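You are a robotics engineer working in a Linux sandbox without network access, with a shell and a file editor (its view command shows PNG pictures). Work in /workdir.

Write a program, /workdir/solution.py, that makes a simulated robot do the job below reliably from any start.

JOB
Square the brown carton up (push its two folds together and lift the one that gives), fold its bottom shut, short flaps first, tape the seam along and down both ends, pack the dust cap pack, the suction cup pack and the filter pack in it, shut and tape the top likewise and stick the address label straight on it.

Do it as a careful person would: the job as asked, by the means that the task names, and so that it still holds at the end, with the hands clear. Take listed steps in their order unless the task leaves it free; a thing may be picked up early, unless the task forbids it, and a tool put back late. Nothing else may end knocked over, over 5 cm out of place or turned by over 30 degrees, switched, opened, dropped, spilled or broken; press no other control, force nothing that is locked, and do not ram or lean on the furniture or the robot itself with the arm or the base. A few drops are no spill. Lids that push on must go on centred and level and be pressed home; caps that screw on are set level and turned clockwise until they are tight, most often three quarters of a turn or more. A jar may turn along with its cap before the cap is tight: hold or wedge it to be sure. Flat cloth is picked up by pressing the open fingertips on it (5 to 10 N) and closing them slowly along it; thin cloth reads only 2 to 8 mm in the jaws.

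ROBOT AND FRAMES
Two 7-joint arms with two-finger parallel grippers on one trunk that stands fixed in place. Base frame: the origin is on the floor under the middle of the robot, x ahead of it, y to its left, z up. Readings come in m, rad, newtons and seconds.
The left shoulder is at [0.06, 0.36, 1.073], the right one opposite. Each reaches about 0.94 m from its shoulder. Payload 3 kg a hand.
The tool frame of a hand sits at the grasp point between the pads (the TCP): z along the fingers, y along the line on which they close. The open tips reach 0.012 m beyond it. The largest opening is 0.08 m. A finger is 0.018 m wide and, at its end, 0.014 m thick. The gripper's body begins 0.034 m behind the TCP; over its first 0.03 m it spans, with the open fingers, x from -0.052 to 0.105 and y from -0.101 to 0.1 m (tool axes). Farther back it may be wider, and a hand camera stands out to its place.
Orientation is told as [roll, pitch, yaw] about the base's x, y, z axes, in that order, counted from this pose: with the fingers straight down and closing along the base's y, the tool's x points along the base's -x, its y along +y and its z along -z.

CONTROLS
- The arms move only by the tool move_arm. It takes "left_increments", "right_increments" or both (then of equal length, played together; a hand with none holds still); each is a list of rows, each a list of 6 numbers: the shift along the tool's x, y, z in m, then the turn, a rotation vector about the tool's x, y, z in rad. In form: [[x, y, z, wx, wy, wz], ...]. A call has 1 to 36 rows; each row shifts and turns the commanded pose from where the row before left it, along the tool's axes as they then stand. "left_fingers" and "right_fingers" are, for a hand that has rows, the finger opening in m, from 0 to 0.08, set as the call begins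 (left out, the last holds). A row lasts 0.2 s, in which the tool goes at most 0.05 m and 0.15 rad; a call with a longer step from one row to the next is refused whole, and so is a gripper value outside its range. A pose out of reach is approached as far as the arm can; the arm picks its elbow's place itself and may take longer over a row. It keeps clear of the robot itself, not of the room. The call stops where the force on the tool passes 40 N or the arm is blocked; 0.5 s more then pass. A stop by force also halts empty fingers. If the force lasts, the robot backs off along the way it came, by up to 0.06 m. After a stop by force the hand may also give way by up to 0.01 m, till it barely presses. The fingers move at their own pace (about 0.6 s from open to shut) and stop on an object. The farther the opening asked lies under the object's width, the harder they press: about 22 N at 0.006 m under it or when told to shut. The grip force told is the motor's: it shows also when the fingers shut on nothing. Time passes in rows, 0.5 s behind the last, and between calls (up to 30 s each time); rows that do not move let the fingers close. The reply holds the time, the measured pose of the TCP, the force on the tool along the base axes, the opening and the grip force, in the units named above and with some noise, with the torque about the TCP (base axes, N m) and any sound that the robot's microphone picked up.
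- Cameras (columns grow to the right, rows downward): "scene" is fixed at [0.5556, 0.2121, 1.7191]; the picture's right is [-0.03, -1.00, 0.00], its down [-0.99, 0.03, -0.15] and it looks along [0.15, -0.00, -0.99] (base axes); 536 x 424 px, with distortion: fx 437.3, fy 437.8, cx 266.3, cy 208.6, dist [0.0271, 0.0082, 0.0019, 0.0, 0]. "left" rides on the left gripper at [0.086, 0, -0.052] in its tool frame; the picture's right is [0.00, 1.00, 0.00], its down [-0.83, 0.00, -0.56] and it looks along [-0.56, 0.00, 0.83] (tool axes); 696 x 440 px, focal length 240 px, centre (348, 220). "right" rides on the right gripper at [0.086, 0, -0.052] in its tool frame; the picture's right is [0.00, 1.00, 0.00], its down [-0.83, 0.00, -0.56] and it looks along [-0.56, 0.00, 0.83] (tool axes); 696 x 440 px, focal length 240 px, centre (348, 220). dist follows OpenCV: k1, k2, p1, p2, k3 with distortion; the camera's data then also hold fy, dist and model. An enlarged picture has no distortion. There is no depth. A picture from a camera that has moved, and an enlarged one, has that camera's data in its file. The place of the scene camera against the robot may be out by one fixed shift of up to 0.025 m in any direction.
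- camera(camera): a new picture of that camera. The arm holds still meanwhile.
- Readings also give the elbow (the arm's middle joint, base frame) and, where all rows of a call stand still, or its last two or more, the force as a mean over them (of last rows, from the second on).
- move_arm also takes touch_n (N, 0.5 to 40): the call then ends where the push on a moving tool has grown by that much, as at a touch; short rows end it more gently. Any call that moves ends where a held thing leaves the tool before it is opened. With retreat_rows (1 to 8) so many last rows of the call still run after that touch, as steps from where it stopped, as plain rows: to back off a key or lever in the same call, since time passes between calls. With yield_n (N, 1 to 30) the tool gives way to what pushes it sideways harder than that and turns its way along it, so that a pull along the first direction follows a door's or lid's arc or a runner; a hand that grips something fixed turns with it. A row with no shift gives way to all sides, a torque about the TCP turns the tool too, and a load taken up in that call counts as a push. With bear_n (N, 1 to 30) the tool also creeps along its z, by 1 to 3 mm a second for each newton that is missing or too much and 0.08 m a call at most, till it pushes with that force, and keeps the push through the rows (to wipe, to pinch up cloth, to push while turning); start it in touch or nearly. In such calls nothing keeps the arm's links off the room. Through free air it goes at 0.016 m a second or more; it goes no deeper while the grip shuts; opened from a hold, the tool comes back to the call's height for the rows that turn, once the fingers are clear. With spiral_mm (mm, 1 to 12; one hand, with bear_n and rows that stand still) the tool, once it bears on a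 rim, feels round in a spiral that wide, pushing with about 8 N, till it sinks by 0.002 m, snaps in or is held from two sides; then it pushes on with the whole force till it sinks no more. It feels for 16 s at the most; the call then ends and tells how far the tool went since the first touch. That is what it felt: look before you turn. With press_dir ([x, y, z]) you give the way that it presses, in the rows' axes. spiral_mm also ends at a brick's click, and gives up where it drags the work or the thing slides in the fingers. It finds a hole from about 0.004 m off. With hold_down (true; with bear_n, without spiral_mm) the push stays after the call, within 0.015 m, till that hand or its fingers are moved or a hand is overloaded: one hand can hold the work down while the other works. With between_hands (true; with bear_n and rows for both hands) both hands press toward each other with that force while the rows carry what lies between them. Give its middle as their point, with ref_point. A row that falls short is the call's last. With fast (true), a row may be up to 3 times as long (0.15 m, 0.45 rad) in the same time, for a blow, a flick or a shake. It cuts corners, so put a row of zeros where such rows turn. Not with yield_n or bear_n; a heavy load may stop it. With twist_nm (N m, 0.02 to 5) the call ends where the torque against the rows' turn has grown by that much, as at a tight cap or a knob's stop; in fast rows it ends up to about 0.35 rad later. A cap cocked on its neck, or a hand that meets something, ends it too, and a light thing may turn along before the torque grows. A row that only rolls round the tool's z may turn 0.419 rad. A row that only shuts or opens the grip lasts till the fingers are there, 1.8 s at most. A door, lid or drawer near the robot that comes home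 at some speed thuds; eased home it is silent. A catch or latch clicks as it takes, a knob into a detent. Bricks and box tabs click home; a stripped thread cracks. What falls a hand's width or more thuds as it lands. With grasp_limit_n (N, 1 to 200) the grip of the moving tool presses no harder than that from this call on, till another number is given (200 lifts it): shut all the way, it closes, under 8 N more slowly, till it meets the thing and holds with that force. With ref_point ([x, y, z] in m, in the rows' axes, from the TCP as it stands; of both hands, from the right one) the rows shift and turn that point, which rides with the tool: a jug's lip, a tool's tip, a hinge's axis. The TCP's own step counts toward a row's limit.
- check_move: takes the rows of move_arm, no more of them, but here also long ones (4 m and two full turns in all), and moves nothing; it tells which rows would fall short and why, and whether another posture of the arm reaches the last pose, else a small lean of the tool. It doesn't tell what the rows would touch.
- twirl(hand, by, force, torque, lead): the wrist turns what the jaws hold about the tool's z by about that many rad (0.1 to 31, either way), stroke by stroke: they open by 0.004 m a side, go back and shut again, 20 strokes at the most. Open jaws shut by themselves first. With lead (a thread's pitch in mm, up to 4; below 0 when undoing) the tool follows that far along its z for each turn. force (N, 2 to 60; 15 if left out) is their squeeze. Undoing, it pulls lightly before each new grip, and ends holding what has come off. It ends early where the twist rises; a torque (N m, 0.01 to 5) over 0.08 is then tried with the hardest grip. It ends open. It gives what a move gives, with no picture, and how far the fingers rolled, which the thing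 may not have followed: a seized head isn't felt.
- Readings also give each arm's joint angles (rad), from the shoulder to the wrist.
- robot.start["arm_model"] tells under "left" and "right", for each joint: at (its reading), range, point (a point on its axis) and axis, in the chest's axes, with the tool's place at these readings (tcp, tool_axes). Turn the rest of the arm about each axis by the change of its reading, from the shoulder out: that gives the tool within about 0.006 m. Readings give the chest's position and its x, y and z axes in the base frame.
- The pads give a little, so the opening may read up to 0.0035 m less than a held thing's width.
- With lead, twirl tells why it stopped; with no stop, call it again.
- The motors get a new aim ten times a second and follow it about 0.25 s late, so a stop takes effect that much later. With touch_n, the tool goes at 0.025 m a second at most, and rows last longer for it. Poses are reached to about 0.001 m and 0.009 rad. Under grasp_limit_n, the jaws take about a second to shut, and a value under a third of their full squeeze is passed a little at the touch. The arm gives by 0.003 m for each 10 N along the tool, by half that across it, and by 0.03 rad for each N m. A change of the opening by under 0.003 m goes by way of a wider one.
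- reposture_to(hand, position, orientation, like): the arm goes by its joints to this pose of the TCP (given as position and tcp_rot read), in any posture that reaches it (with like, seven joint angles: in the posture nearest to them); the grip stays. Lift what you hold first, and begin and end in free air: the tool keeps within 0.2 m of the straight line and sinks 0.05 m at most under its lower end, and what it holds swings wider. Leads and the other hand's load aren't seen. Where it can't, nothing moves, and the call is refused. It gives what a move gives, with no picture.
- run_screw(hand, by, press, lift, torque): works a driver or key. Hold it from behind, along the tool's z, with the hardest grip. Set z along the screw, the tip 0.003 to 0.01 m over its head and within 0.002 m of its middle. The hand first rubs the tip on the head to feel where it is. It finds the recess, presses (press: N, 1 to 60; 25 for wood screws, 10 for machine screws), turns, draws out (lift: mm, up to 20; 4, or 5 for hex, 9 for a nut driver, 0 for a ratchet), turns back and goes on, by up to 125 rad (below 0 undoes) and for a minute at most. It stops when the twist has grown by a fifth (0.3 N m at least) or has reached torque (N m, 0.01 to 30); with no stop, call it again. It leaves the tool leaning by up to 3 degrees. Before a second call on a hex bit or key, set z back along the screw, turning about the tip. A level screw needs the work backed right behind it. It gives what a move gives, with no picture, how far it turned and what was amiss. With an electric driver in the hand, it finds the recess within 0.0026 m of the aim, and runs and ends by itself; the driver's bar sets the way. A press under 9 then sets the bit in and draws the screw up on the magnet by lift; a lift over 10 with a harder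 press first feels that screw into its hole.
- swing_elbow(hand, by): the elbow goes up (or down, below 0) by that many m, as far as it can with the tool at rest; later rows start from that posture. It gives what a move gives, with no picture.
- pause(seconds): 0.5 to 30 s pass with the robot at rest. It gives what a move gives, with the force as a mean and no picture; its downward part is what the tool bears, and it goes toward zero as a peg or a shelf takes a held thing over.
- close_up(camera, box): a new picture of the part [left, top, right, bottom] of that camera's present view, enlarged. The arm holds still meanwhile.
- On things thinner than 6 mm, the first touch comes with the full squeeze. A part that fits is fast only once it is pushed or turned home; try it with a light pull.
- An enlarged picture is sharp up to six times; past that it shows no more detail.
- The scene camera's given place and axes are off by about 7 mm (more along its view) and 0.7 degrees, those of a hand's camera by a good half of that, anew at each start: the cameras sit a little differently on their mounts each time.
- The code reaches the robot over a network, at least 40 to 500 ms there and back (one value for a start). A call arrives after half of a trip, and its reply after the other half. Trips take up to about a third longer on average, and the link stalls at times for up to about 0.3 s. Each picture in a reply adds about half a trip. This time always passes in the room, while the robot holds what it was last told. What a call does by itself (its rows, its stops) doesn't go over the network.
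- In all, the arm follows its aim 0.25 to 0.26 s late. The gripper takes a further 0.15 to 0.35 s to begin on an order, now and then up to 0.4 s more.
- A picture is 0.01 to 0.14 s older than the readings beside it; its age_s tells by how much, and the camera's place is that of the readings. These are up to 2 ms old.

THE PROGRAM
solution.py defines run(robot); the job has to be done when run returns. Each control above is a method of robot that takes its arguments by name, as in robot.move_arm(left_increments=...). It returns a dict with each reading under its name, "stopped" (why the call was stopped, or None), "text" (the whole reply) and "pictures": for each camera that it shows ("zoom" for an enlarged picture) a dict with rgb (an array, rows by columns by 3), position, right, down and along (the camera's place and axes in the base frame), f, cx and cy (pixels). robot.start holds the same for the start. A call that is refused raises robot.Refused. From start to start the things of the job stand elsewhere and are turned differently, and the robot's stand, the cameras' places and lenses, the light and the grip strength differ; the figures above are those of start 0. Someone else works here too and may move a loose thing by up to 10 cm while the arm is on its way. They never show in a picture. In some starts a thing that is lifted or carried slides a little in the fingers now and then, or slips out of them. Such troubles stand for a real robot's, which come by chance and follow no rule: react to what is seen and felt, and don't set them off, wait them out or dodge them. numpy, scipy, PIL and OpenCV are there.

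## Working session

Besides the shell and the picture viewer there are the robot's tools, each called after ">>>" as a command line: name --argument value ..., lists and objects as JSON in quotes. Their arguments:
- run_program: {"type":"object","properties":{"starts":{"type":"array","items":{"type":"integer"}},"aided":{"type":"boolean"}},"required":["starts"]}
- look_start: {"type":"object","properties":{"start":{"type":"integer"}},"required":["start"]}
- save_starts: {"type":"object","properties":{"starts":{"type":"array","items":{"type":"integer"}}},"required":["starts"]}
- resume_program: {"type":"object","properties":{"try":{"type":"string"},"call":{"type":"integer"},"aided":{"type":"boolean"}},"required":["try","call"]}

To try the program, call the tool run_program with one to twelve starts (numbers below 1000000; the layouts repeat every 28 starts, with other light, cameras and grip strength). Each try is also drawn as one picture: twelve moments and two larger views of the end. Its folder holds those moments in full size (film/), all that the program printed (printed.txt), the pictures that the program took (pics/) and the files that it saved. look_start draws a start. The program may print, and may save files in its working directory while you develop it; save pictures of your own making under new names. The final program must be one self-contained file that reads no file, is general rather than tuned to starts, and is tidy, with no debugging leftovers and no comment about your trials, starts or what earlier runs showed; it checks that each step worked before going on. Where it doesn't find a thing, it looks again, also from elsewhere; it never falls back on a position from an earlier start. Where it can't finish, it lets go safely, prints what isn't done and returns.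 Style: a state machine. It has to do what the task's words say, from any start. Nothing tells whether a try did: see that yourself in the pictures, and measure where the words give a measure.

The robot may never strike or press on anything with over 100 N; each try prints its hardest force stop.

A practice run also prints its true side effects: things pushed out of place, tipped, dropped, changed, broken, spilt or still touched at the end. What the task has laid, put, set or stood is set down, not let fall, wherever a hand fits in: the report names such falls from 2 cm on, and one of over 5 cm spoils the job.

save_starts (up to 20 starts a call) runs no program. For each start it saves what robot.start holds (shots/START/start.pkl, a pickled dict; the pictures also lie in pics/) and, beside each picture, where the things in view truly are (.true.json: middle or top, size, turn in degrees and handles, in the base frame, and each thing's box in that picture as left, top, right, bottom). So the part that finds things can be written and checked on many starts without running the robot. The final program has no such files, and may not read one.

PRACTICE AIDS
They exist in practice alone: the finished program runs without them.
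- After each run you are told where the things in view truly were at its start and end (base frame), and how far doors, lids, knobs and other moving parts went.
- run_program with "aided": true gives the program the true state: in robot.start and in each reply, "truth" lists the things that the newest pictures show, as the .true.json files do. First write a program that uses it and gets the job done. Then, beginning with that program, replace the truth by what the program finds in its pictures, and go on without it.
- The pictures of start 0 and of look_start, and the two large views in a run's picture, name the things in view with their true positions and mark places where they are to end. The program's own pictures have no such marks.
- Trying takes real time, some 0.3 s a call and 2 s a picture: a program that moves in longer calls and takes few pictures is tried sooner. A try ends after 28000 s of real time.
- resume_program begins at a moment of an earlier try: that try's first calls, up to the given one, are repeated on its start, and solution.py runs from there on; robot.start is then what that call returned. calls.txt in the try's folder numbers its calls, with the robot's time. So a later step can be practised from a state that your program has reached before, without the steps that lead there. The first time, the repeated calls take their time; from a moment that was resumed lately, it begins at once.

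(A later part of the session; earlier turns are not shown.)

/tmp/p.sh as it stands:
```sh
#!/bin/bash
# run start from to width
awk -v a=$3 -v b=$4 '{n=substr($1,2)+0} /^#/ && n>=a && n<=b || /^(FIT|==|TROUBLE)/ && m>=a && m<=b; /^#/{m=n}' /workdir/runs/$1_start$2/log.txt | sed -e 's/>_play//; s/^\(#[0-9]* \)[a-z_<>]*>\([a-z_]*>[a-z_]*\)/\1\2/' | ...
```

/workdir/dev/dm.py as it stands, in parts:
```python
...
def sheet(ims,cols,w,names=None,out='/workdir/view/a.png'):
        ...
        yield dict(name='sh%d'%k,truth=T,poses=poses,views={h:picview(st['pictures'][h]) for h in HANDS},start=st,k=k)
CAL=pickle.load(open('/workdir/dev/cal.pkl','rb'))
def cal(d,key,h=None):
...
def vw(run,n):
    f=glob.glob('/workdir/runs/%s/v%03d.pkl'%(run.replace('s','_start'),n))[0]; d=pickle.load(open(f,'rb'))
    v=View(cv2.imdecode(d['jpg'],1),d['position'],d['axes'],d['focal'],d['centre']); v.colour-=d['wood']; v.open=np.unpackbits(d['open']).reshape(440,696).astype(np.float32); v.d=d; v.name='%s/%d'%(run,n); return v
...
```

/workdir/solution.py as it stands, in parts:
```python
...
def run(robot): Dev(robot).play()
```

```bash
cd /workdir; /tmp/p.sh 097 120 462 486 230 | grep -v "ease\|>travel\|grip L\|camera" | cut -c1-200; echo; /tmp/p.sh 097 124 475 526 230 | grep -v "ease\|>travel\|grip L\|camera" | cut -c1-200 | head -24; python3 - <<'E'
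import sys; sys.path.insert(0,'/workdir/dev')
from dm import *
def after(run,n,k):
    L=sorted(int(f[-7:-4]) for f in glob.glob('/workdir/runs/%s/v*.pkl'%run.replace('s','_start'))); L=[x for x in L if x>n]; return [vw(run,L[i]) for i in k]
V=after('097s118',480,[1,3,5])+after('097s120',465,[0,1,2])+after('097s124',476,[0,1,3])
sheet([v.rgb for v in V],3,420,[v.name for v in V])
E
```

```text
#462 cut>roll bear_=4 L(126 5 7) F(2.0 0.1 0.2) g21.8 T-0.63 R(47 -70 63) F(-2.4 -0.3 14.3) g50.2
#463 cut>roll bear_=4 L(127 2 7) F(1.9 -0.2 0.0) g21.8 T-0.58 R(47 -70 63) F(-2.1 0.0 14.2) g50.2 heard: snap
#464 lay_tape>leave L(146 2 8) F(0.0 0.6 -0.3) g21.8 T-0.23 R(47 -70 63) F(-2.3 -0.6 14.4) g50.2
#465 lay_tape>leave L(271 224 136) F(-0.3 -0.1 4.6) g0.0 T-0.01 R(47 -70 63) F(0.7 1.6 14.2) g49.7 STOP stopped in row 15 (left hand): the held thing left the tool; the comma
TROUBLE #465 tape stopped in row 15 (left hand): the held thing left the tool; the commanded pose is now the measured one
#466 recover>let_go pause R(47 -70 63) F(0.7 0.6 14.4) g49.7
#467 recover>let_go R(47 -70 64) F(0.0 0.0 1.6) g61.8 STOP stopped in row 1 (left hand): the held thing left the tool; the comman
#468 recover>let_go R(40 -87 101) F(0.7 -0.2 0.6) g73.8
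== #472 right_fallen_gun t=1204 real=712
#473 travel>come L(100 303 288) F(-0.4 0.4 0.1) g79.6
FIT #474 gun_in  1 [0.644 0.391] 4.9 [0.47] cpu 5.7 guess [-126. -234.    5.] roll -90 tilt 90 err [-1.6 -1.7 -6.1]
#475 travel>come L(131 120 291) F(-0.6 0.3 0.1) g79.6
FIT #476 gun_in  1 [0.657 0.394] 10.0 [0.45] cpu 6.3 guess [-114. -231.   10.] roll -90 tilt 90 err [11.   0.9 -1. ]
#477 travel>come L(229 470 310) F(0.6 -0.4 0.8) g79.6
FIT #478 gun_in  1 [0.641 0.416] -11.2 [0.33] cpu 6.1 guess [-129. -209.  -11.] roll 0 tilt 90 err [ -4.6  23.3 -22.2]
#479 travel>come L(62 231 211) F(-0.1 0.4 0.1) g79.6
#480 take_posture>reposture reposture_to
FIT #481 gun_in  1 [0.642 0.392] 10.9 [0.57] cpu 0.4 guess [-2.  1.  6.] roll -90 tilt 90 err [-3.5 -0.5 -0.1]
#482 slide_gun_to>slide_gun L(-19 259 128) F(0.8 0.2 0.6) g79.6
#483 slide_gun>grip_gun L(-19 258 19) F(-0.2 -0.3 1.1) g59.5
#484 slide_gun>grip_gun touch=8 L(-17 261 -24) F(-0.7 0.2 -0.6) g59.5
TROUBLE #485 right_fallen_gun the fingers have missed the handle
#486 recover>let_go L(-16 262 22) F(-0.1 1.0 -0.4) g11.9

#475 tape>lay_tape L(269 218 129) F(0.0 -0.9 1.0) g21.8 T-0.09 R(-37 -117 194) F(0.2 0.2 0.5) g49.8
== #475 return_gun t=1160 real=726
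#476 return_gun>put_gun_down L(437 360 75) F(-0.2 -0.5 4.7) g0.1 T-0.01 STOP stopped in row 24 (left hand): the held thing left the tool; the comma
TROUBLE #476 return_gun stopped in row 24 (left hand): the held thing left the tool; the commanded pose is now the measured one
#477 recover>let_go pause
#478 recover>let_go L(296 315 193) F(-0.6 0.2 0.5) g12.1
#479 recover>let_go R(-44 -134 230) F(0.2 0.2 0.1) g62.0
== #483 right_fallen_gun t=1183 real=735
#484 travel>come L(126 237 289) F(0.9 1.1 0.5) g79.9
FIT #485 gun_in  1 [0.65  0.612] 78.2 [0.51] cpu 5.8 guess [-72.  36.  78.] roll 180 tilt 176 err [-1.8  1.6  1.2]
#486 travel>come L(206 316 209) F(-0.1 -0.5 -0.3) g79.9
#487 take_posture>reposture reposture_to
FIT #488 gun_in  1 [0.652 0.614] 78.1 [0.48] cpu 0.4 guess [ 2.  2. -0.] roll 180 tilt 176 err [0.3 3.5 1.1]
#489 slide_gun_to>slide_gun L(188 296 129) F(-0.3 0.8 0.8) g79.9
#490 slide_gun>grip_gun L(190 296 26) F(-0.6 -0.5 -0.7) g60.2
#491 slide_gun>grip_gun touch=8 L(189 297 -17) F(-0.2 0.1 -0.9) g60.2
#493 slide_gun_to>slide_gun L(266 165 -17) F(-0.1 2.2 6.1) g21.8
#495 slide_gun_to>slide_gun L(265 165 50) F(-0.3 -0.6 0.6) g59.9
#496 travel>come L(247 185 211) F(-0.2 -0.7 0.4) g79.9
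#497 take_posture>reposture reposture_to
FIT #498 gun_in  1 [0.698 0.516] 168.7 [0.5] cpu 0.4 guess [ 1. -2.  1.] roll 180 tilt 176 err [-1.   0.3  0.7]
#499 slide_gun_to>slide_gun L(266 160 129) F(0.6 -0.6 0.2) g79.9
#500 slide_gun>grip_gun L(267 163 27) F(0.3 -0.4 -0.6) g59.8
#501 slide_gun>grip_gun touch=8 L(265 164 -17) F(0.4 0.8 -0.2) g59.8
```

View /workdir/view/a.png

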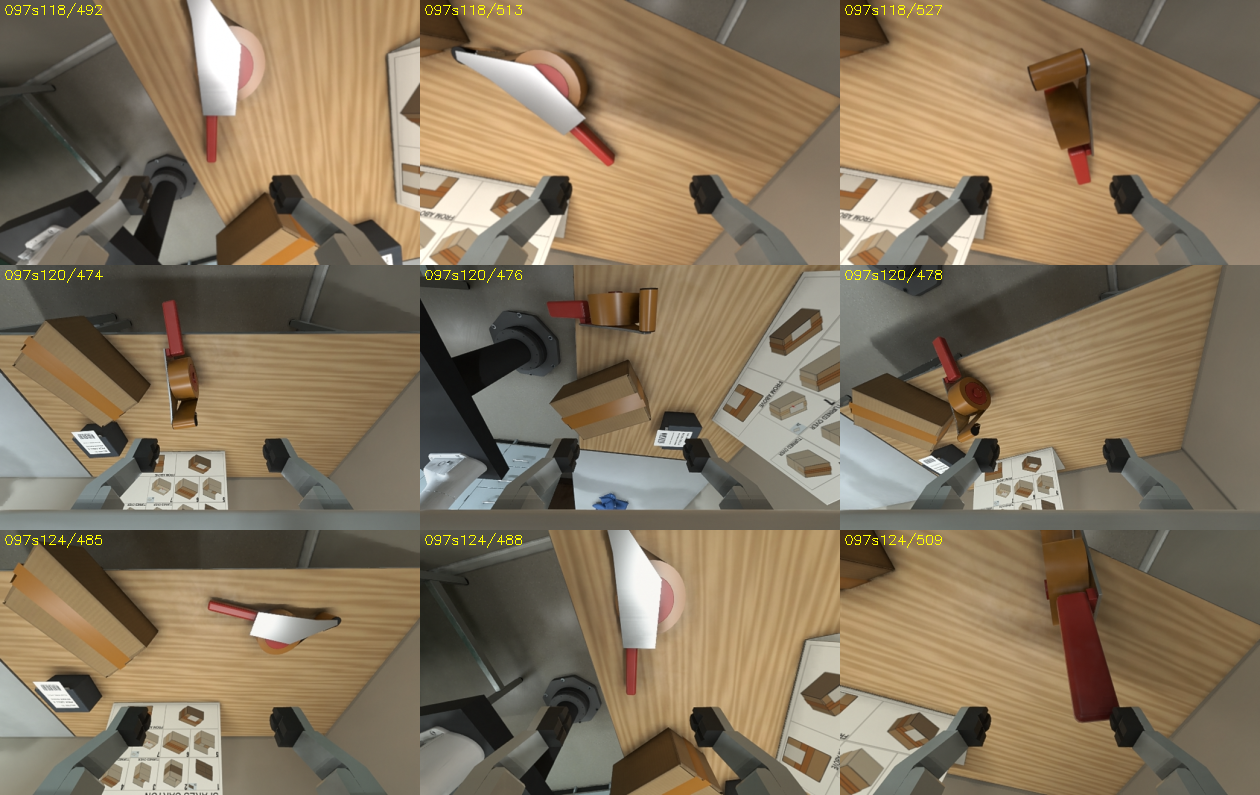

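```bash
cd /workdir; grep -n -A8 "^def band\|^def disc\|^PLATE" src/b3_find.py | head -40; python3 - <<'E'
import sys; sys.path.insert(0,'/workdir/dev')
from dm import *
for r,n in (('097s120',481),('097s124',509),('097s118',530),('097s118',492),('097s113',10)):
    try: g=vw(r,n).d['truth']['red tape gun']; print(r,g['centre'],g['handles'],g['yaw'],g.get('tilt'),g['size'])
    except Exception as e: print(e)
E
grep "FIT.*gun_in" runs/097_start124/log.txt | sed -n 9,26p | cut -c1-150; cat dev/gun2.py
```

```text
10:def disc(x, y, height, radius, tint):
11-    """Short tangents all round a disc."""
12-    return np.vstack([edge(*[vec(x, y, height) + radius * heading(angle + aside) for aside in (-12, 12)], tint)
13-                      for angle in range(0, 360, 45)])
14-
15-
16:def band(first, last, width):
17-    """The corners of a strip on top of the gun that stands on edge, between two points (along, across) of its outline."""
18-    return lying([(*point, ON_PLATE.height + side * width / 2) for point, side in ((first, -1), (last, -1), (last, 1), (first, 1))], ON_EDGE)
19-
20-
21-PAD_LINES = (((0.009, 0.0404, 0.0095), (0.009, 0.0496, 0.0095), (0.009, 0.0496, -0.0054)),
22-             ((0.009, 0.0489, -0.0054), (-0.009, 0.0489, -0.0054), (-0.009, 0.0404, -0.0054), (-0.009, 0.0404, 0.0006)))
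23-PAD_EDGES = np.vstack([edge(vec(*a) * (1, side, 1), vec(*b) * (1, side, 1), side * LIGHTER, (-Z, -Z))
24-                       for side in (-1, 1) for line in PAD_LINES for a, b in zip(line, line[1:])])
--
29:PLATE = ((-0.043, -0.021, 0.057), (0.066, -0.023, 0.061), (0.146, 0.05, 0.063), (-0.043, 0.034, 0.057))
30-GUN_EDGES = {ON_PLATE: np.vstack([ring(rectangle((-0.1525, -0.0215), (-0.0295, -0.0085), 0.037), REDDER, piece=0.045),
31-                                  disc(0.0345, 0.009, 0.057, 0.037, (REDDER - YELLOWER) / 2)]),
32-             ON_EDGE: np.vstack([ring(band((-0.1525, -0.026), (-0.0215, -0.026), 0.029), REDDER, piece=0.045),
33-                                 ring(band((0.025, -0.041), (0.072, -0.025), 0.05), YELLOWER)[::2],
34-                                 ring(band((0.105, -0.005), (0.145, -0.05), 0.05), YELLOWER)[::2]]),
35-             UPTURNED: np.vstack([ring(rectangle((-0.1535, -0.045), (0.008, 0.029), 0.033), REDDER, piece=0.045),
36-                                  ring(PLATE, -YELLOWER, piece=0.07)])}
37-HELD_LABEL_EDGES = ring([(0.038, 0, 0.106), (-0.038, 0, 0.106), (-0.038, 0, -0.008), (0.038, 0, -0.008)], LIGHTER / 2,
097s120 [0.646, 0.393, 0.781] [[0.561, 0.376, 0.743]] 11.0 90 [0.307, 0.125, 0.058]
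097s124 [0.62, 0.62, 0.827] [[0.664, 0.643, 0.908]] -152.0 90 [0.307, 0.125, 0.058]
097s118 [0.715, 0.677, 0.789] [[0.79, 0.733, 0.772]] -143.0 90 [0.307, 0.125, 0.058]
097s118 [0.667, 0.617, 0.767] [[0.614, 0.539, 0.761]] 66.0 176 [0.307, 0.125, 0.058]
097s113 [0.784, 0.606, 0.769] [[0.689, 0.597, 0.769]] -5.0 0 [0.307, 0.125, 0.058]
FIT #488 gun_in  1 [0.652 0.614] 78.1 [0.48] cpu 0.4 guess [ 2.  2. -0.] roll 180 tilt 176 err [0.3 3.5 1.1]
FIT #498 gun_in  1 [0.698 0.516] 168.7 [0.5] cpu 0.4 guess [ 1. -2.  1.] roll 180 tilt 176 err [-1.   0.3  0.7]
FIT #509 gun_in  1 [0.589 0.603] 210.6 [0.26] cpu 0.4 guess [-80.  10.  11.] roll -90 tilt 90 err [-30.6 -16.7   2.6]
FIT #511 gun_in  1 [0.616 0.625] 220.7 [0.32] cpu 1.1 guess [-54.  32.  21.] roll -90 tilt 90 err [-4.5  5.1 12.7]
FIT #514 gun_in  1 [0.616 0.622] 214.4 [0.3] cpu 0.4 guess [ 1. -3. -6.] roll -90 tilt 90 err [-3.7  2.4  6.4]
FIT #516 gun_in  1 [0.615 0.625] 220.4 [0.32] cpu 1.1 guess [-0.  0. -0.] roll -90 tilt 90 err [-4.6  5.2 12.4]
FIT #519 gun_in  1 [0.648 0.639] 215.6 [0.31] cpu 0.4 guess [33. 14. -5.] roll -90 tilt 90 err [28.4 19.4  7.6]
FIT #521 gun_in  1 [0.615 0.624] 220.3 [0.34] cpu 1.1 guess [-1. -1. -0.] roll -90 tilt 90 err [-5.3  4.1 12.3]
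FIT #524 gun_in  1 [0.655 0.644] 216.3 [0.3] cpu 0.4 guess [40. 19. -4.] roll -90 tilt 90 err [34.8 23.6  8.3]
FIT #526 gun_in  1 [0.615 0.625] 220.7 [0.33] cpu 1.1 guess [1. 1. 0.] roll -90 tilt 90 err [-4.8  5.4 12.7]
FIT #532 gun_in  1 [0.615 0.625] -139.3 [0.34] cpu 5.8 guess [-107.   50. -139.] roll -90 tilt 90 err [-5.   5.  12.7]
FIT #534 gun_in  1 [0.657 0.374] 126.5 [0.15] cpu 6.1 guess [ -66. -201.  126.] roll 180 tilt 90 err [  36.7 -245.8  -81.5]
FIT #536 gun_in  1 [0.757 0.608] 1.0 [0.27] cpu 5.6 guess [35. 33.  1.] roll 0 tilt 90 err [137.  -11.6 -27. ]
FIT #554 gun_in  1 [0.686 0.58 ] 167.4 [0.05] cpu 0.2 guess [-12.  63.  -1.] roll 180 tilt 90 err [ 66.2 -40.3 -40.6]
FIT #556 gun_in  1 [0.745 0.76 ] 214.0 [0.21] cpu 0.4 guess [ 47. 244.  45.] roll 180 tilt 90 err [125.3 140.    6. ]
FIT #558 gun_in  1 [0.658 0.375] 125.6 [0.15] cpu 0.5 guess [ -40. -141.  -43.] roll 180 tilt 90 err [  38.3 -244.9  -82.4]
FIT #560 gun_in  1 [0.696 0.607] 182.8 [0.22] cpu 0.4 guess [-2. 91. 14.] roll 180 tilt 90 err [ 75.7 -12.6 -25.2]
FIT #563 gun_in  1 [0.647 0.707] 222.3 [0.08] cpu 0.2 guess [-49. 100.  40.] roll 180 tilt 90 err [27.1 87.1 14.3]
from drop import *
class G2(Drop):
    def take(s):
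        s.gun=s.find_gun(s.gun); s.gun_home=s.gun_home or s.gun
        if apart(s.gun,drawn_near(s.gun))>.006: s.gun=s.slide_gun(s.gun,drawn_near(s.gun))
        s.grip_gun(gun_grasp(s.gun)); s.gun_in_hand=True; s.raise_gun(s.gun,s.carton); return s.gun_hold()
    def gp(s,along,up,lean,across=0.): C=s.carton; return GUN_HOLD.placed(C.at(along,across,.0505+up),ROLLER,rot(C.across,lean)@axes(-C.across,Z))
    def st(s): t=s.truth.get('red tape gun',{}); return '(%.2f %.2f) y%d t%d'%(*t['centre'][:2],t['yaw'],t['tilt'])
    def search_gun(s):
        g=super().search_gun(); s.first=s.first or s.st(); return g
    def begin(s):
        s.play(until='align_carton'); s.until=None; s.out=sys.stdout; sys.stdout=open('log.txt','a',1); s.res=[]
        s.carton=Carton(s.spot,32,UPENDED_SHUT); s.withdraw('right')
    def test(s,cycles):
        s.begin(); res=s.res; rng=np.random.default_rng(int(s.spot[0]*1e6))
        try:
            h=s.take(); s.go('left',s.gp(0,.05,-10,.18),s.gp(-.15,.04,-25),s.gp(-.145,-TAIL,-42),turn=.1)
            res.append('%.0f %s'%(h.angle,np.round(s.reply['left_joint angles'],1)))
            s.go('left',s.gp(-.15,.06,-25),s.gp(.15,.06,30),s.gp(.27,.08,0,.22),slack=.03); s.return_gun(); s.gun=s.find_gun(s.gun); res.append(s.st())
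            for c in cycles:
                s.drop=(c,round(rng.uniform(0.0,.12) if c[0]=='p' else rng.uniform(.5,1),2)); d=s.drop; n0=s.n
                try: s.take(); s.go('left',s.gp(.27,.08,0,.22),slack=.03); s.return_gun()
                except Trouble as e:
                    if s.drop: res.append('EARLY #%d %s'%(s.n,str(e)[:40]))
                    s.drop=None; s.truth['red tape gun']['tilt']=-1
                    s.first=None; ok=s.recover(['left']); res.append('%s%s #%d %s %s'%(d[0][0],d[1],s.n,'%s>%s'%(s.first,'' if ok else 'BAD'),s.st()))
                    if s.truth['red tape gun']['tilt'] not in range(0,10) or not ok: break
        except Exception as e: traceback.print_exc(file=sys.stdout); res.append('END '+str(e)[:50])
        sys.stdout=s.out; print(*res,sep='; ')
```

```bash
cd /workdir; ls; wc -l src/*; cat src/e0_job.py
```

```text
__pycache__
dev
last.sh
pics
runs
shots
solution.py
src
start0
view
  356 src/a0_core.py
   78 src/b1_things.py
  142 src/b2_edges.py
  180 src/b3_find.py
  131 src/b4_sight.py
  295 src/c0_moves.py
  241 src/c1_tools.py
  227 src/d0_packs.py
  336 src/e0_job.py
 1986 total


# ---------------------------------------------------------------- the job

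WORK_YAW = 32
STEPS = ('square the carton', 'shut and tape the bottom', 'pack the three packs', 'shut and tape the top', 'stick the label on')

# The stances while the bottom or the top is being shut, and the angle at which the left long flap then starts.
End = namedtuple('End', 'open ajar shut left_angle')
BOTTOM, TOP = End(UPENDED, UPENDED_AJAR, UPENDED_SHUT, 0), End(UPRIGHT_WIDE, UPRIGHT_AJAR, UPRIGHT_SHUT, -48)

# The state in which to go on after a setback, where it is not the same again.
AFTER_SETBACK = {'square_carton': 'check_square', 'check_square': 'align_carton', 'fold_right': 'fold_short',
                 'fold_left': 'shut_again', 'tape': 'check_tape', 'return_gun': 'check_tape', 'tidy_gun': 'take_label_off',
                 'take_label_off': 'stick_label', 'stick_label': 'check_label'}


class Job(Packing):
    """A state machine: each state is a method that does one step, checks it and returns the name of the next."""

    def __init__(self, robot):
        super().__init__(robot)
        self.done, self.spot, self.end, self.tapings = [], None, BOTTOM, Counter()
        self.gun_home, self.gun_in_hand, self.gun_fell, self.gun_lies = None, False, False, None

    def run(self):
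        state, visits, setbacks = 'survey', Counter(), Counter()
        while state:
            try:
                visits[state] += 1
                require(visits[state] < (30 if state in ('align_carton', 'clear_packs', 'pack') else 10), 'it gets no further')
                state = getattr(self, state)()
            except Trouble as trouble:
                print(f'{state}: {trouble}')
                setbacks[state] += 1
                going_on = setbacks[state] < 5
                recovered = self.recover(['left'] if going_on and state == 'fetch_gun' else HANDS)
                state = AFTER_SETBACK.get(state, state) if going_on and recovered else None
        if set(STEPS) - set(self.done):
            print('Not done:', ', '.join(step for step in STEPS if step not in self.done))

    def recover(self, hands):
        """Puts down what is held, lifts these hands clear and looks for what was lost; tells whether that worked."""
        for _ in range(3):
            try:
                self.let_go(hands)
                if self.carried:
                    self.find_lost_pack(self.carried[0])
                if self.gun_fell:
                    self.right_fallen_gun()
                return True
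            except Trouble as trouble:
                print(f'recovering: {trouble}')
        return False

    def let_go(self, hands):
        if self.gun_in_hand:
            self.call('pause', seconds=1)
            self.gun_fell = not self.holds_gun()
            if not self.gun_fell:
                self.shift('left', max(0.02, 1.02 - self.point('left', ROLLER)[2]) * Z, step=0.02, slack=0.05)
                self.gun = self.put_gun_down(self.gun_home)
            self.gun_in_hand = False
        if self.carried and self.holds_pack():
            self.set_down(self.packs[self.carried[0]])
        for hand in hands:
            p, R = self.pose(hand)
            if p[2] < ABOVE_ALL - 0.01:
                back = p - 0.025 * R[:, 2]
                self.go(hand, within_reach(hand, back, R), within_reach(hand, back + 0.02 * Z, R), step=0.005, slack=0.03,
                        fingers=min(0.08, self.gap(hand) + 0.012))
        for hand in sorted(hands, key=lambda hand: -self.pose(hand)[0][2]):
            self.ease(hand)

    def find_lost_pack(self, name):
        if self.carton and self.packs_in_carton(name):
            self.packed[name] = self.packs.pop(name)
        else:
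            self.packs[name] = self.search_pack(name, shapes(name))
        self.carried = None

    def right_fallen_gun(self):
        """Lays the gun so that it can be taken up again. If it is not on the table any more, the job goes on without it."""
        self.gun_fell = False
        self.gun = self.search_gun()
        self.gun_fell = True
        self.slide_gun_to(drawn_near(self.gun_home))
        self.gun_fell = False

    # ------------------------------------------------------------ parts of several states

    def bring(self, spot, yaw):
        """Looks for the carton and sets it on the spot, if it is not there."""
        for _ in range(3):
            self.carton = self.find_carton(self.carton)
            goal = Carton(spot, yaw, self.carton.stance)
            if apart(self.carton, goal) < 0.02 and abs(self.carton.yaw - yaw) < 5:
                return
            low = self.carton.middle[2] < TABLE + 0.1
            self.carry(self.carton, goal, 0, (-0.03, 0.038 if low else 0))
            self.carton = goal
        raise Trouble('the carton does not stay on its spot')

    def slide_gun_to(self, goal):
        """Brings the gun to the goal, lying on its plate. An upturned one is tipped where the hand has room to lean."""
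        goals = {ON_PLATE: goal, ON_EDGE: Gun(goal.at(-0.03, TIPPED_ASIDE / 2), goal.yaw), UPTURNED: Gun(self.spot + vec(0.07, 0.33, 0), -160)}
        for _ in range(8):
            if self.gun.lie is ON_PLATE and apart(self.gun, goal) < 0.02 and abs(wrap(self.gun.yaw - goal.yaw)) < 10:
                return
            self.gun = self.slide_gun(self.gun, goals[self.gun.lie])
        raise Trouble('the tape gun does not stay in its place')

    def tip(self, stance, grip=(0, 0)):
        goal = Carton(self.spot, 0, stance)
        self.carry(self.carton, goal, 90, grip)
        self.carton = goal

    def label_place(self):
        return Block(self.carton.at(-0.007, LABEL_SIDE), self.carton.yaw, (*LABEL[:2], UPRIGHT_SHUT.size[2] + 0.001))

    def packs_in_carton(self, name):
        """Whether the pack's colour shows on the carton's floor."""
        self.travel({'left': (level(self.carton.at(0, 0.12), 1.07), side_axes('left', self.carton.across, -Z, 90))}, fingers=0.08)
        view = self.view('left')
        floor = grid((0, 0, 0), (0.09, 0.05, 0), (0.004, 0.004, 1)) @ self.carton.axes.T + self.carton.middle
        colours = sample(view.colour, view.pixels(floor))
        return np.mean(likeness(name, colours) * (colours[:, 0] > 4)) > 0.01

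    # ------------------------------------------------------------ states

    def survey(self):
        self.overview(OVERVIEWS[0])
        for hand in HANDS:
            self.calibrate(hand)
        views = self.overview(OVERVIEWS[0])
        self.find_table(views)
        near, right, left = self.table
        self.spot = vec(near + 0.095, 0.19 - 0.8 * max(0, near - 0.53), 0)
        middle = vec(near + 0.22, (right + left) / 2, 0)
        self.flat = self.search('flat carton', lambda views: flat_in(views, Block(middle - 0.07 * X - 0.1 * Y, -90, FLAT), (0.15, 0.24, 60)),
                                0.14, seen=views)
        self.gun = self.search('tape gun', lambda views: gun_in(views[:1], Gun(middle + 0.25 * Y, 0), (0.18, 0.27, 60)),
                               0.35, seen=views)
        self.label = self.search('label', lambda views: label_in(views[1:], Block(middle - 0.35 * Y, 0, LABEL), (0.18, 0.27, 56)),
                                 0.3, seen=views)
        views = views[1:] + self.overview(OVERVIEWS[1])
        self.packs = {name: self.search_pack(name, [size], views) for name, size in PACKS.items()}
        return 'align_carton'

    def align_carton(self):
        """Slides the flat carton to where both hands reach its folds; packs on that way are moved first."""
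        self.carton = None
        goal = Block(self.spot + vec(0.005, 0.1, 0), -90, FLAT)
        way = sliding_way(self.flat, goal, self.fixtures(), self.packs.values())
        blocking = [name for name, pack in self.packs.items() if min(place.gap_to(pack) for place in way[1:]) < 0.005]
        if blocking and self.improve(blocking, True):
            return 'align_carton'
        self.withdraw('right')
        self.flat = self.find_flat(self.flat)
        if apart(self.flat, goal) < 0.012 and abs(self.flat.yaw - goal.yaw) < 4:
            return 'clear_packs'
        if apart(self.flat, way[0]) < 0.012:
            self.drag(sliding_way(self.flat, goal, self.fixtures(), self.packs.values()))
            self.flat = self.find_flat(goal)
        return 'align_carton'

    def clear_packs(self):
        waiting = [name for name, pack in self.packs.items() if self.in_the_way(pack)]
        if waiting:
            require(self.improve(waiting, True), f'the {waiting[0]} cannot be moved out of the way')
            return 'clear_packs'
        self.withdraw('right')
        before, self.flat = self.flat, self.find_flat(self.flat)
        return 'square_carton' if apart(before, self.flat) < 0.01 else 'align_carton'

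    def square_carton(self):
        self.push_open(self.flat)
        self.bend_walls(self.flat, 132)
        return 'check_square'

    def check_square(self):
        self.carton = self.find_carton(Carton(self.flat.at(0.095), self.flat.yaw + 90, TUBE))
        require(abs(self.carton.skew) < 12, 'the carton does not stay square')
        self.done.append(STEPS[0])
        return 'upend_carton'

    def upend_carton(self):
        self.tip(UPENDED)
        return 'fold_short'

    def fold_short(self):
        self.carton = self.carton.as_in(self.end.open)
        self.bring(self.spot, WORK_YAW)
        self.fold_short_flaps(self.carton)
        self.cover_short_flaps(self.carton)
        return 'fold_right'

    def fold_right(self):
        self.shut_right_flap(self.carton, self.end.left_angle)
        return 'fold_left'

    def fold_left(self):
        self.carton = self.carton.as_in(self.end.shut)
        self.shut_left_flap(self.carton, self.end.left_angle)
        return 'fetch_gun'

    def shut_again(self):
        """Sets the right hand to long flaps that have sprung up part of the way; if they are upright, all is folded anew."""
        self.carton = self.find_carton(self.carton, stances=self.end[:3])
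        if self.carton.stance is self.end.open:
            return 'fold_short'
        self.bring(self.spot, WORK_YAW)
        self.take_seam_posture(self.carton)
        self.go('right', *[within_reach('right', *on_long_flap('right', self.carton, 30, reach, 0.02, 50)) for reach in (0.13, FLAP)],
                *folding_right_flap(self.carton, 29, COVERED))
        return 'fold_right'

    def fetch_gun(self):
        """Brings the gun upright beside the carton, while the right hand keeps the seam shut."""
        self.shift('right', 0 * Z, hold=3, bear_n=13, press=-Z, hold_down=True)
        self.carton = self.find_carton(self.carton, ['left'])
        before, self.gun = self.gun, self.find_gun(self.gun)
        if self.gun_home is None or apart(before, self.gun) > 0.03:
            self.gun_home = self.gun
        if apart(self.gun, drawn_near(self.gun)) > 0.006:
            self.gun = self.slide_gun(self.gun, drawn_near(self.gun))
        self.grip_gun(gun_grasp(self.gun))
        self.gun_in_hand = True
        self.raise_gun(self.gun, self.carton)
        hold = self.gun_hold()
        turned, slid = abs(hold.angle - GUN_HOLD.angle), np.linalg.norm(hold.slide)
        require(turned < 9 and slid < 0.012, 'the tape gun has slipped in the fingers')
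        self.gun_lies = GUN_HOLD if turned < 1.5 and slid < 0.003 else hold
        return 'tape'

    def tape(self):
        self.tapings[self.end] += 1
        self.lay_tape(self.carton, self.gun_lies)
        return 'return_gun'

    def return_gun(self):
        self.gun = self.put_gun_down(self.gun_home)
        self.gun_in_hand = False
        return 'check_tape'

    def check_tape(self):
        self.carton = self.find_carton(self.carton, stances=self.end[:3])
        missing = self.missing_tape(self.carton)
        if missing and self.tapings[self.end] < 3:
            return 'shut_again'
        self.carton = self.carton.as_in(self.end.shut)
        if missing:
            print(f'No tape shows on the {missing}')
        else:
            self.done.append(STEPS[1] if self.end is BOTTOM else STEPS[3])
        return 'turn_on_end' if self.end is BOTTOM else 'tidy_gun'

    def tidy_gun(self):
        """Slides the gun back to where it lay at first, if it could not be laid down there."""
        self.gun = self.find_gun(self.gun)
        self.slide_gun_to(self.gun_home)
        return 'take_label_off'

    def turn_on_end(self):
        self.bring(self.spot, 0)
        self.tip(ON_END)
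        return 'turn_upright'

    def turn_upright(self):
        self.carton = self.find_carton(self.carton)
        self.tip(UPRIGHT, (-0.036, 0))
        self.end = TOP
        return 'make_room'

    def make_room(self):
        self.bring(self.spot, WORK_YAW)
        self.open_left_flap(self.carton)
        self.carton = self.carton.as_in(UPRIGHT_WIDE)
        return 'pack'

    def pack(self):
        if not self.packs:
            self.done.append(STEPS[2])
            return 'fold_short'
        self.carton = self.find_carton(self.carton)
        name = next(iter(self.packs))
        grasp = self.packing_grasp(name, self.packs[name])
        if grasp is None:
            require(self.improve([name], False), f'the {name} cannot be reached')
        elif self.hover(name, 'left', grasp.aimed(self.packs[name])):
            self.lift(name, grasp)
            _, along, roll = PLACES[name]
            below = self.packed['suction cup pack'].size[2] if name == 'filter pack' else 0
            self.lower_into(self.carton, along, roll, TABLE + 0.009 + below + self.packs[name].size[2] + 0.0003 * roll)
            require(self.packs_in_carton(name), f'the {name} does not show in the carton')
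            self.packed[name], self.carried = self.packs.pop(name), None
        return 'pack'

    def take_label_off(self):
        hand = np.vstack([hand_points(label_grasp(self.label, back), 0.056) for back in (0, 0.04)])
        spots = [self.spot + shift * Y for shift in np.arange(0, 0.1, 0.02)]
        self.bring(max(spots, key=lambda spot: min(0.025, Carton(spot, WORK_YAW, UPRIGHT_SHUT).hull.distance(hand))), WORK_YAW)
        self.withdraw('left')
        self.label = self.find_label(self.label)
        self.take_label(self.label)
        return 'stick_label'

    def stick_label(self):
        self.grip('right', 0.0)
        hold = self.label_hold(self.carton)
        if hold is None:
            return 'take_label_off'
        self.lay_label(self.carton, hold)
        return 'check_label'

    def check_label(self):
        self.carton = self.find_carton(self.carton)
        label, contrast = label_in(self.look_at(self.carton), self.label_place(), (0.06, 0.04, 24), WHITER)
        if contrast < 0.22:
            return 'stick_label'
        self.withdraw('right')
        self.press_label(label)
        self.carton = self.find_carton(self.carton)
        label, contrast = label_in(self.look_at(self.carton), label, (0.02, 0.02, 8), WHITER)
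        require(contrast > 0.25, 'the label has come off')
        if abs(label.yaw - self.carton.yaw) < 5:
            self.done.append(STEPS[4])
        return 'finish'

    def finish(self):
        self.withdraw(*HANDS)
        return None


def run(robot):
    Job(robot).run()
```

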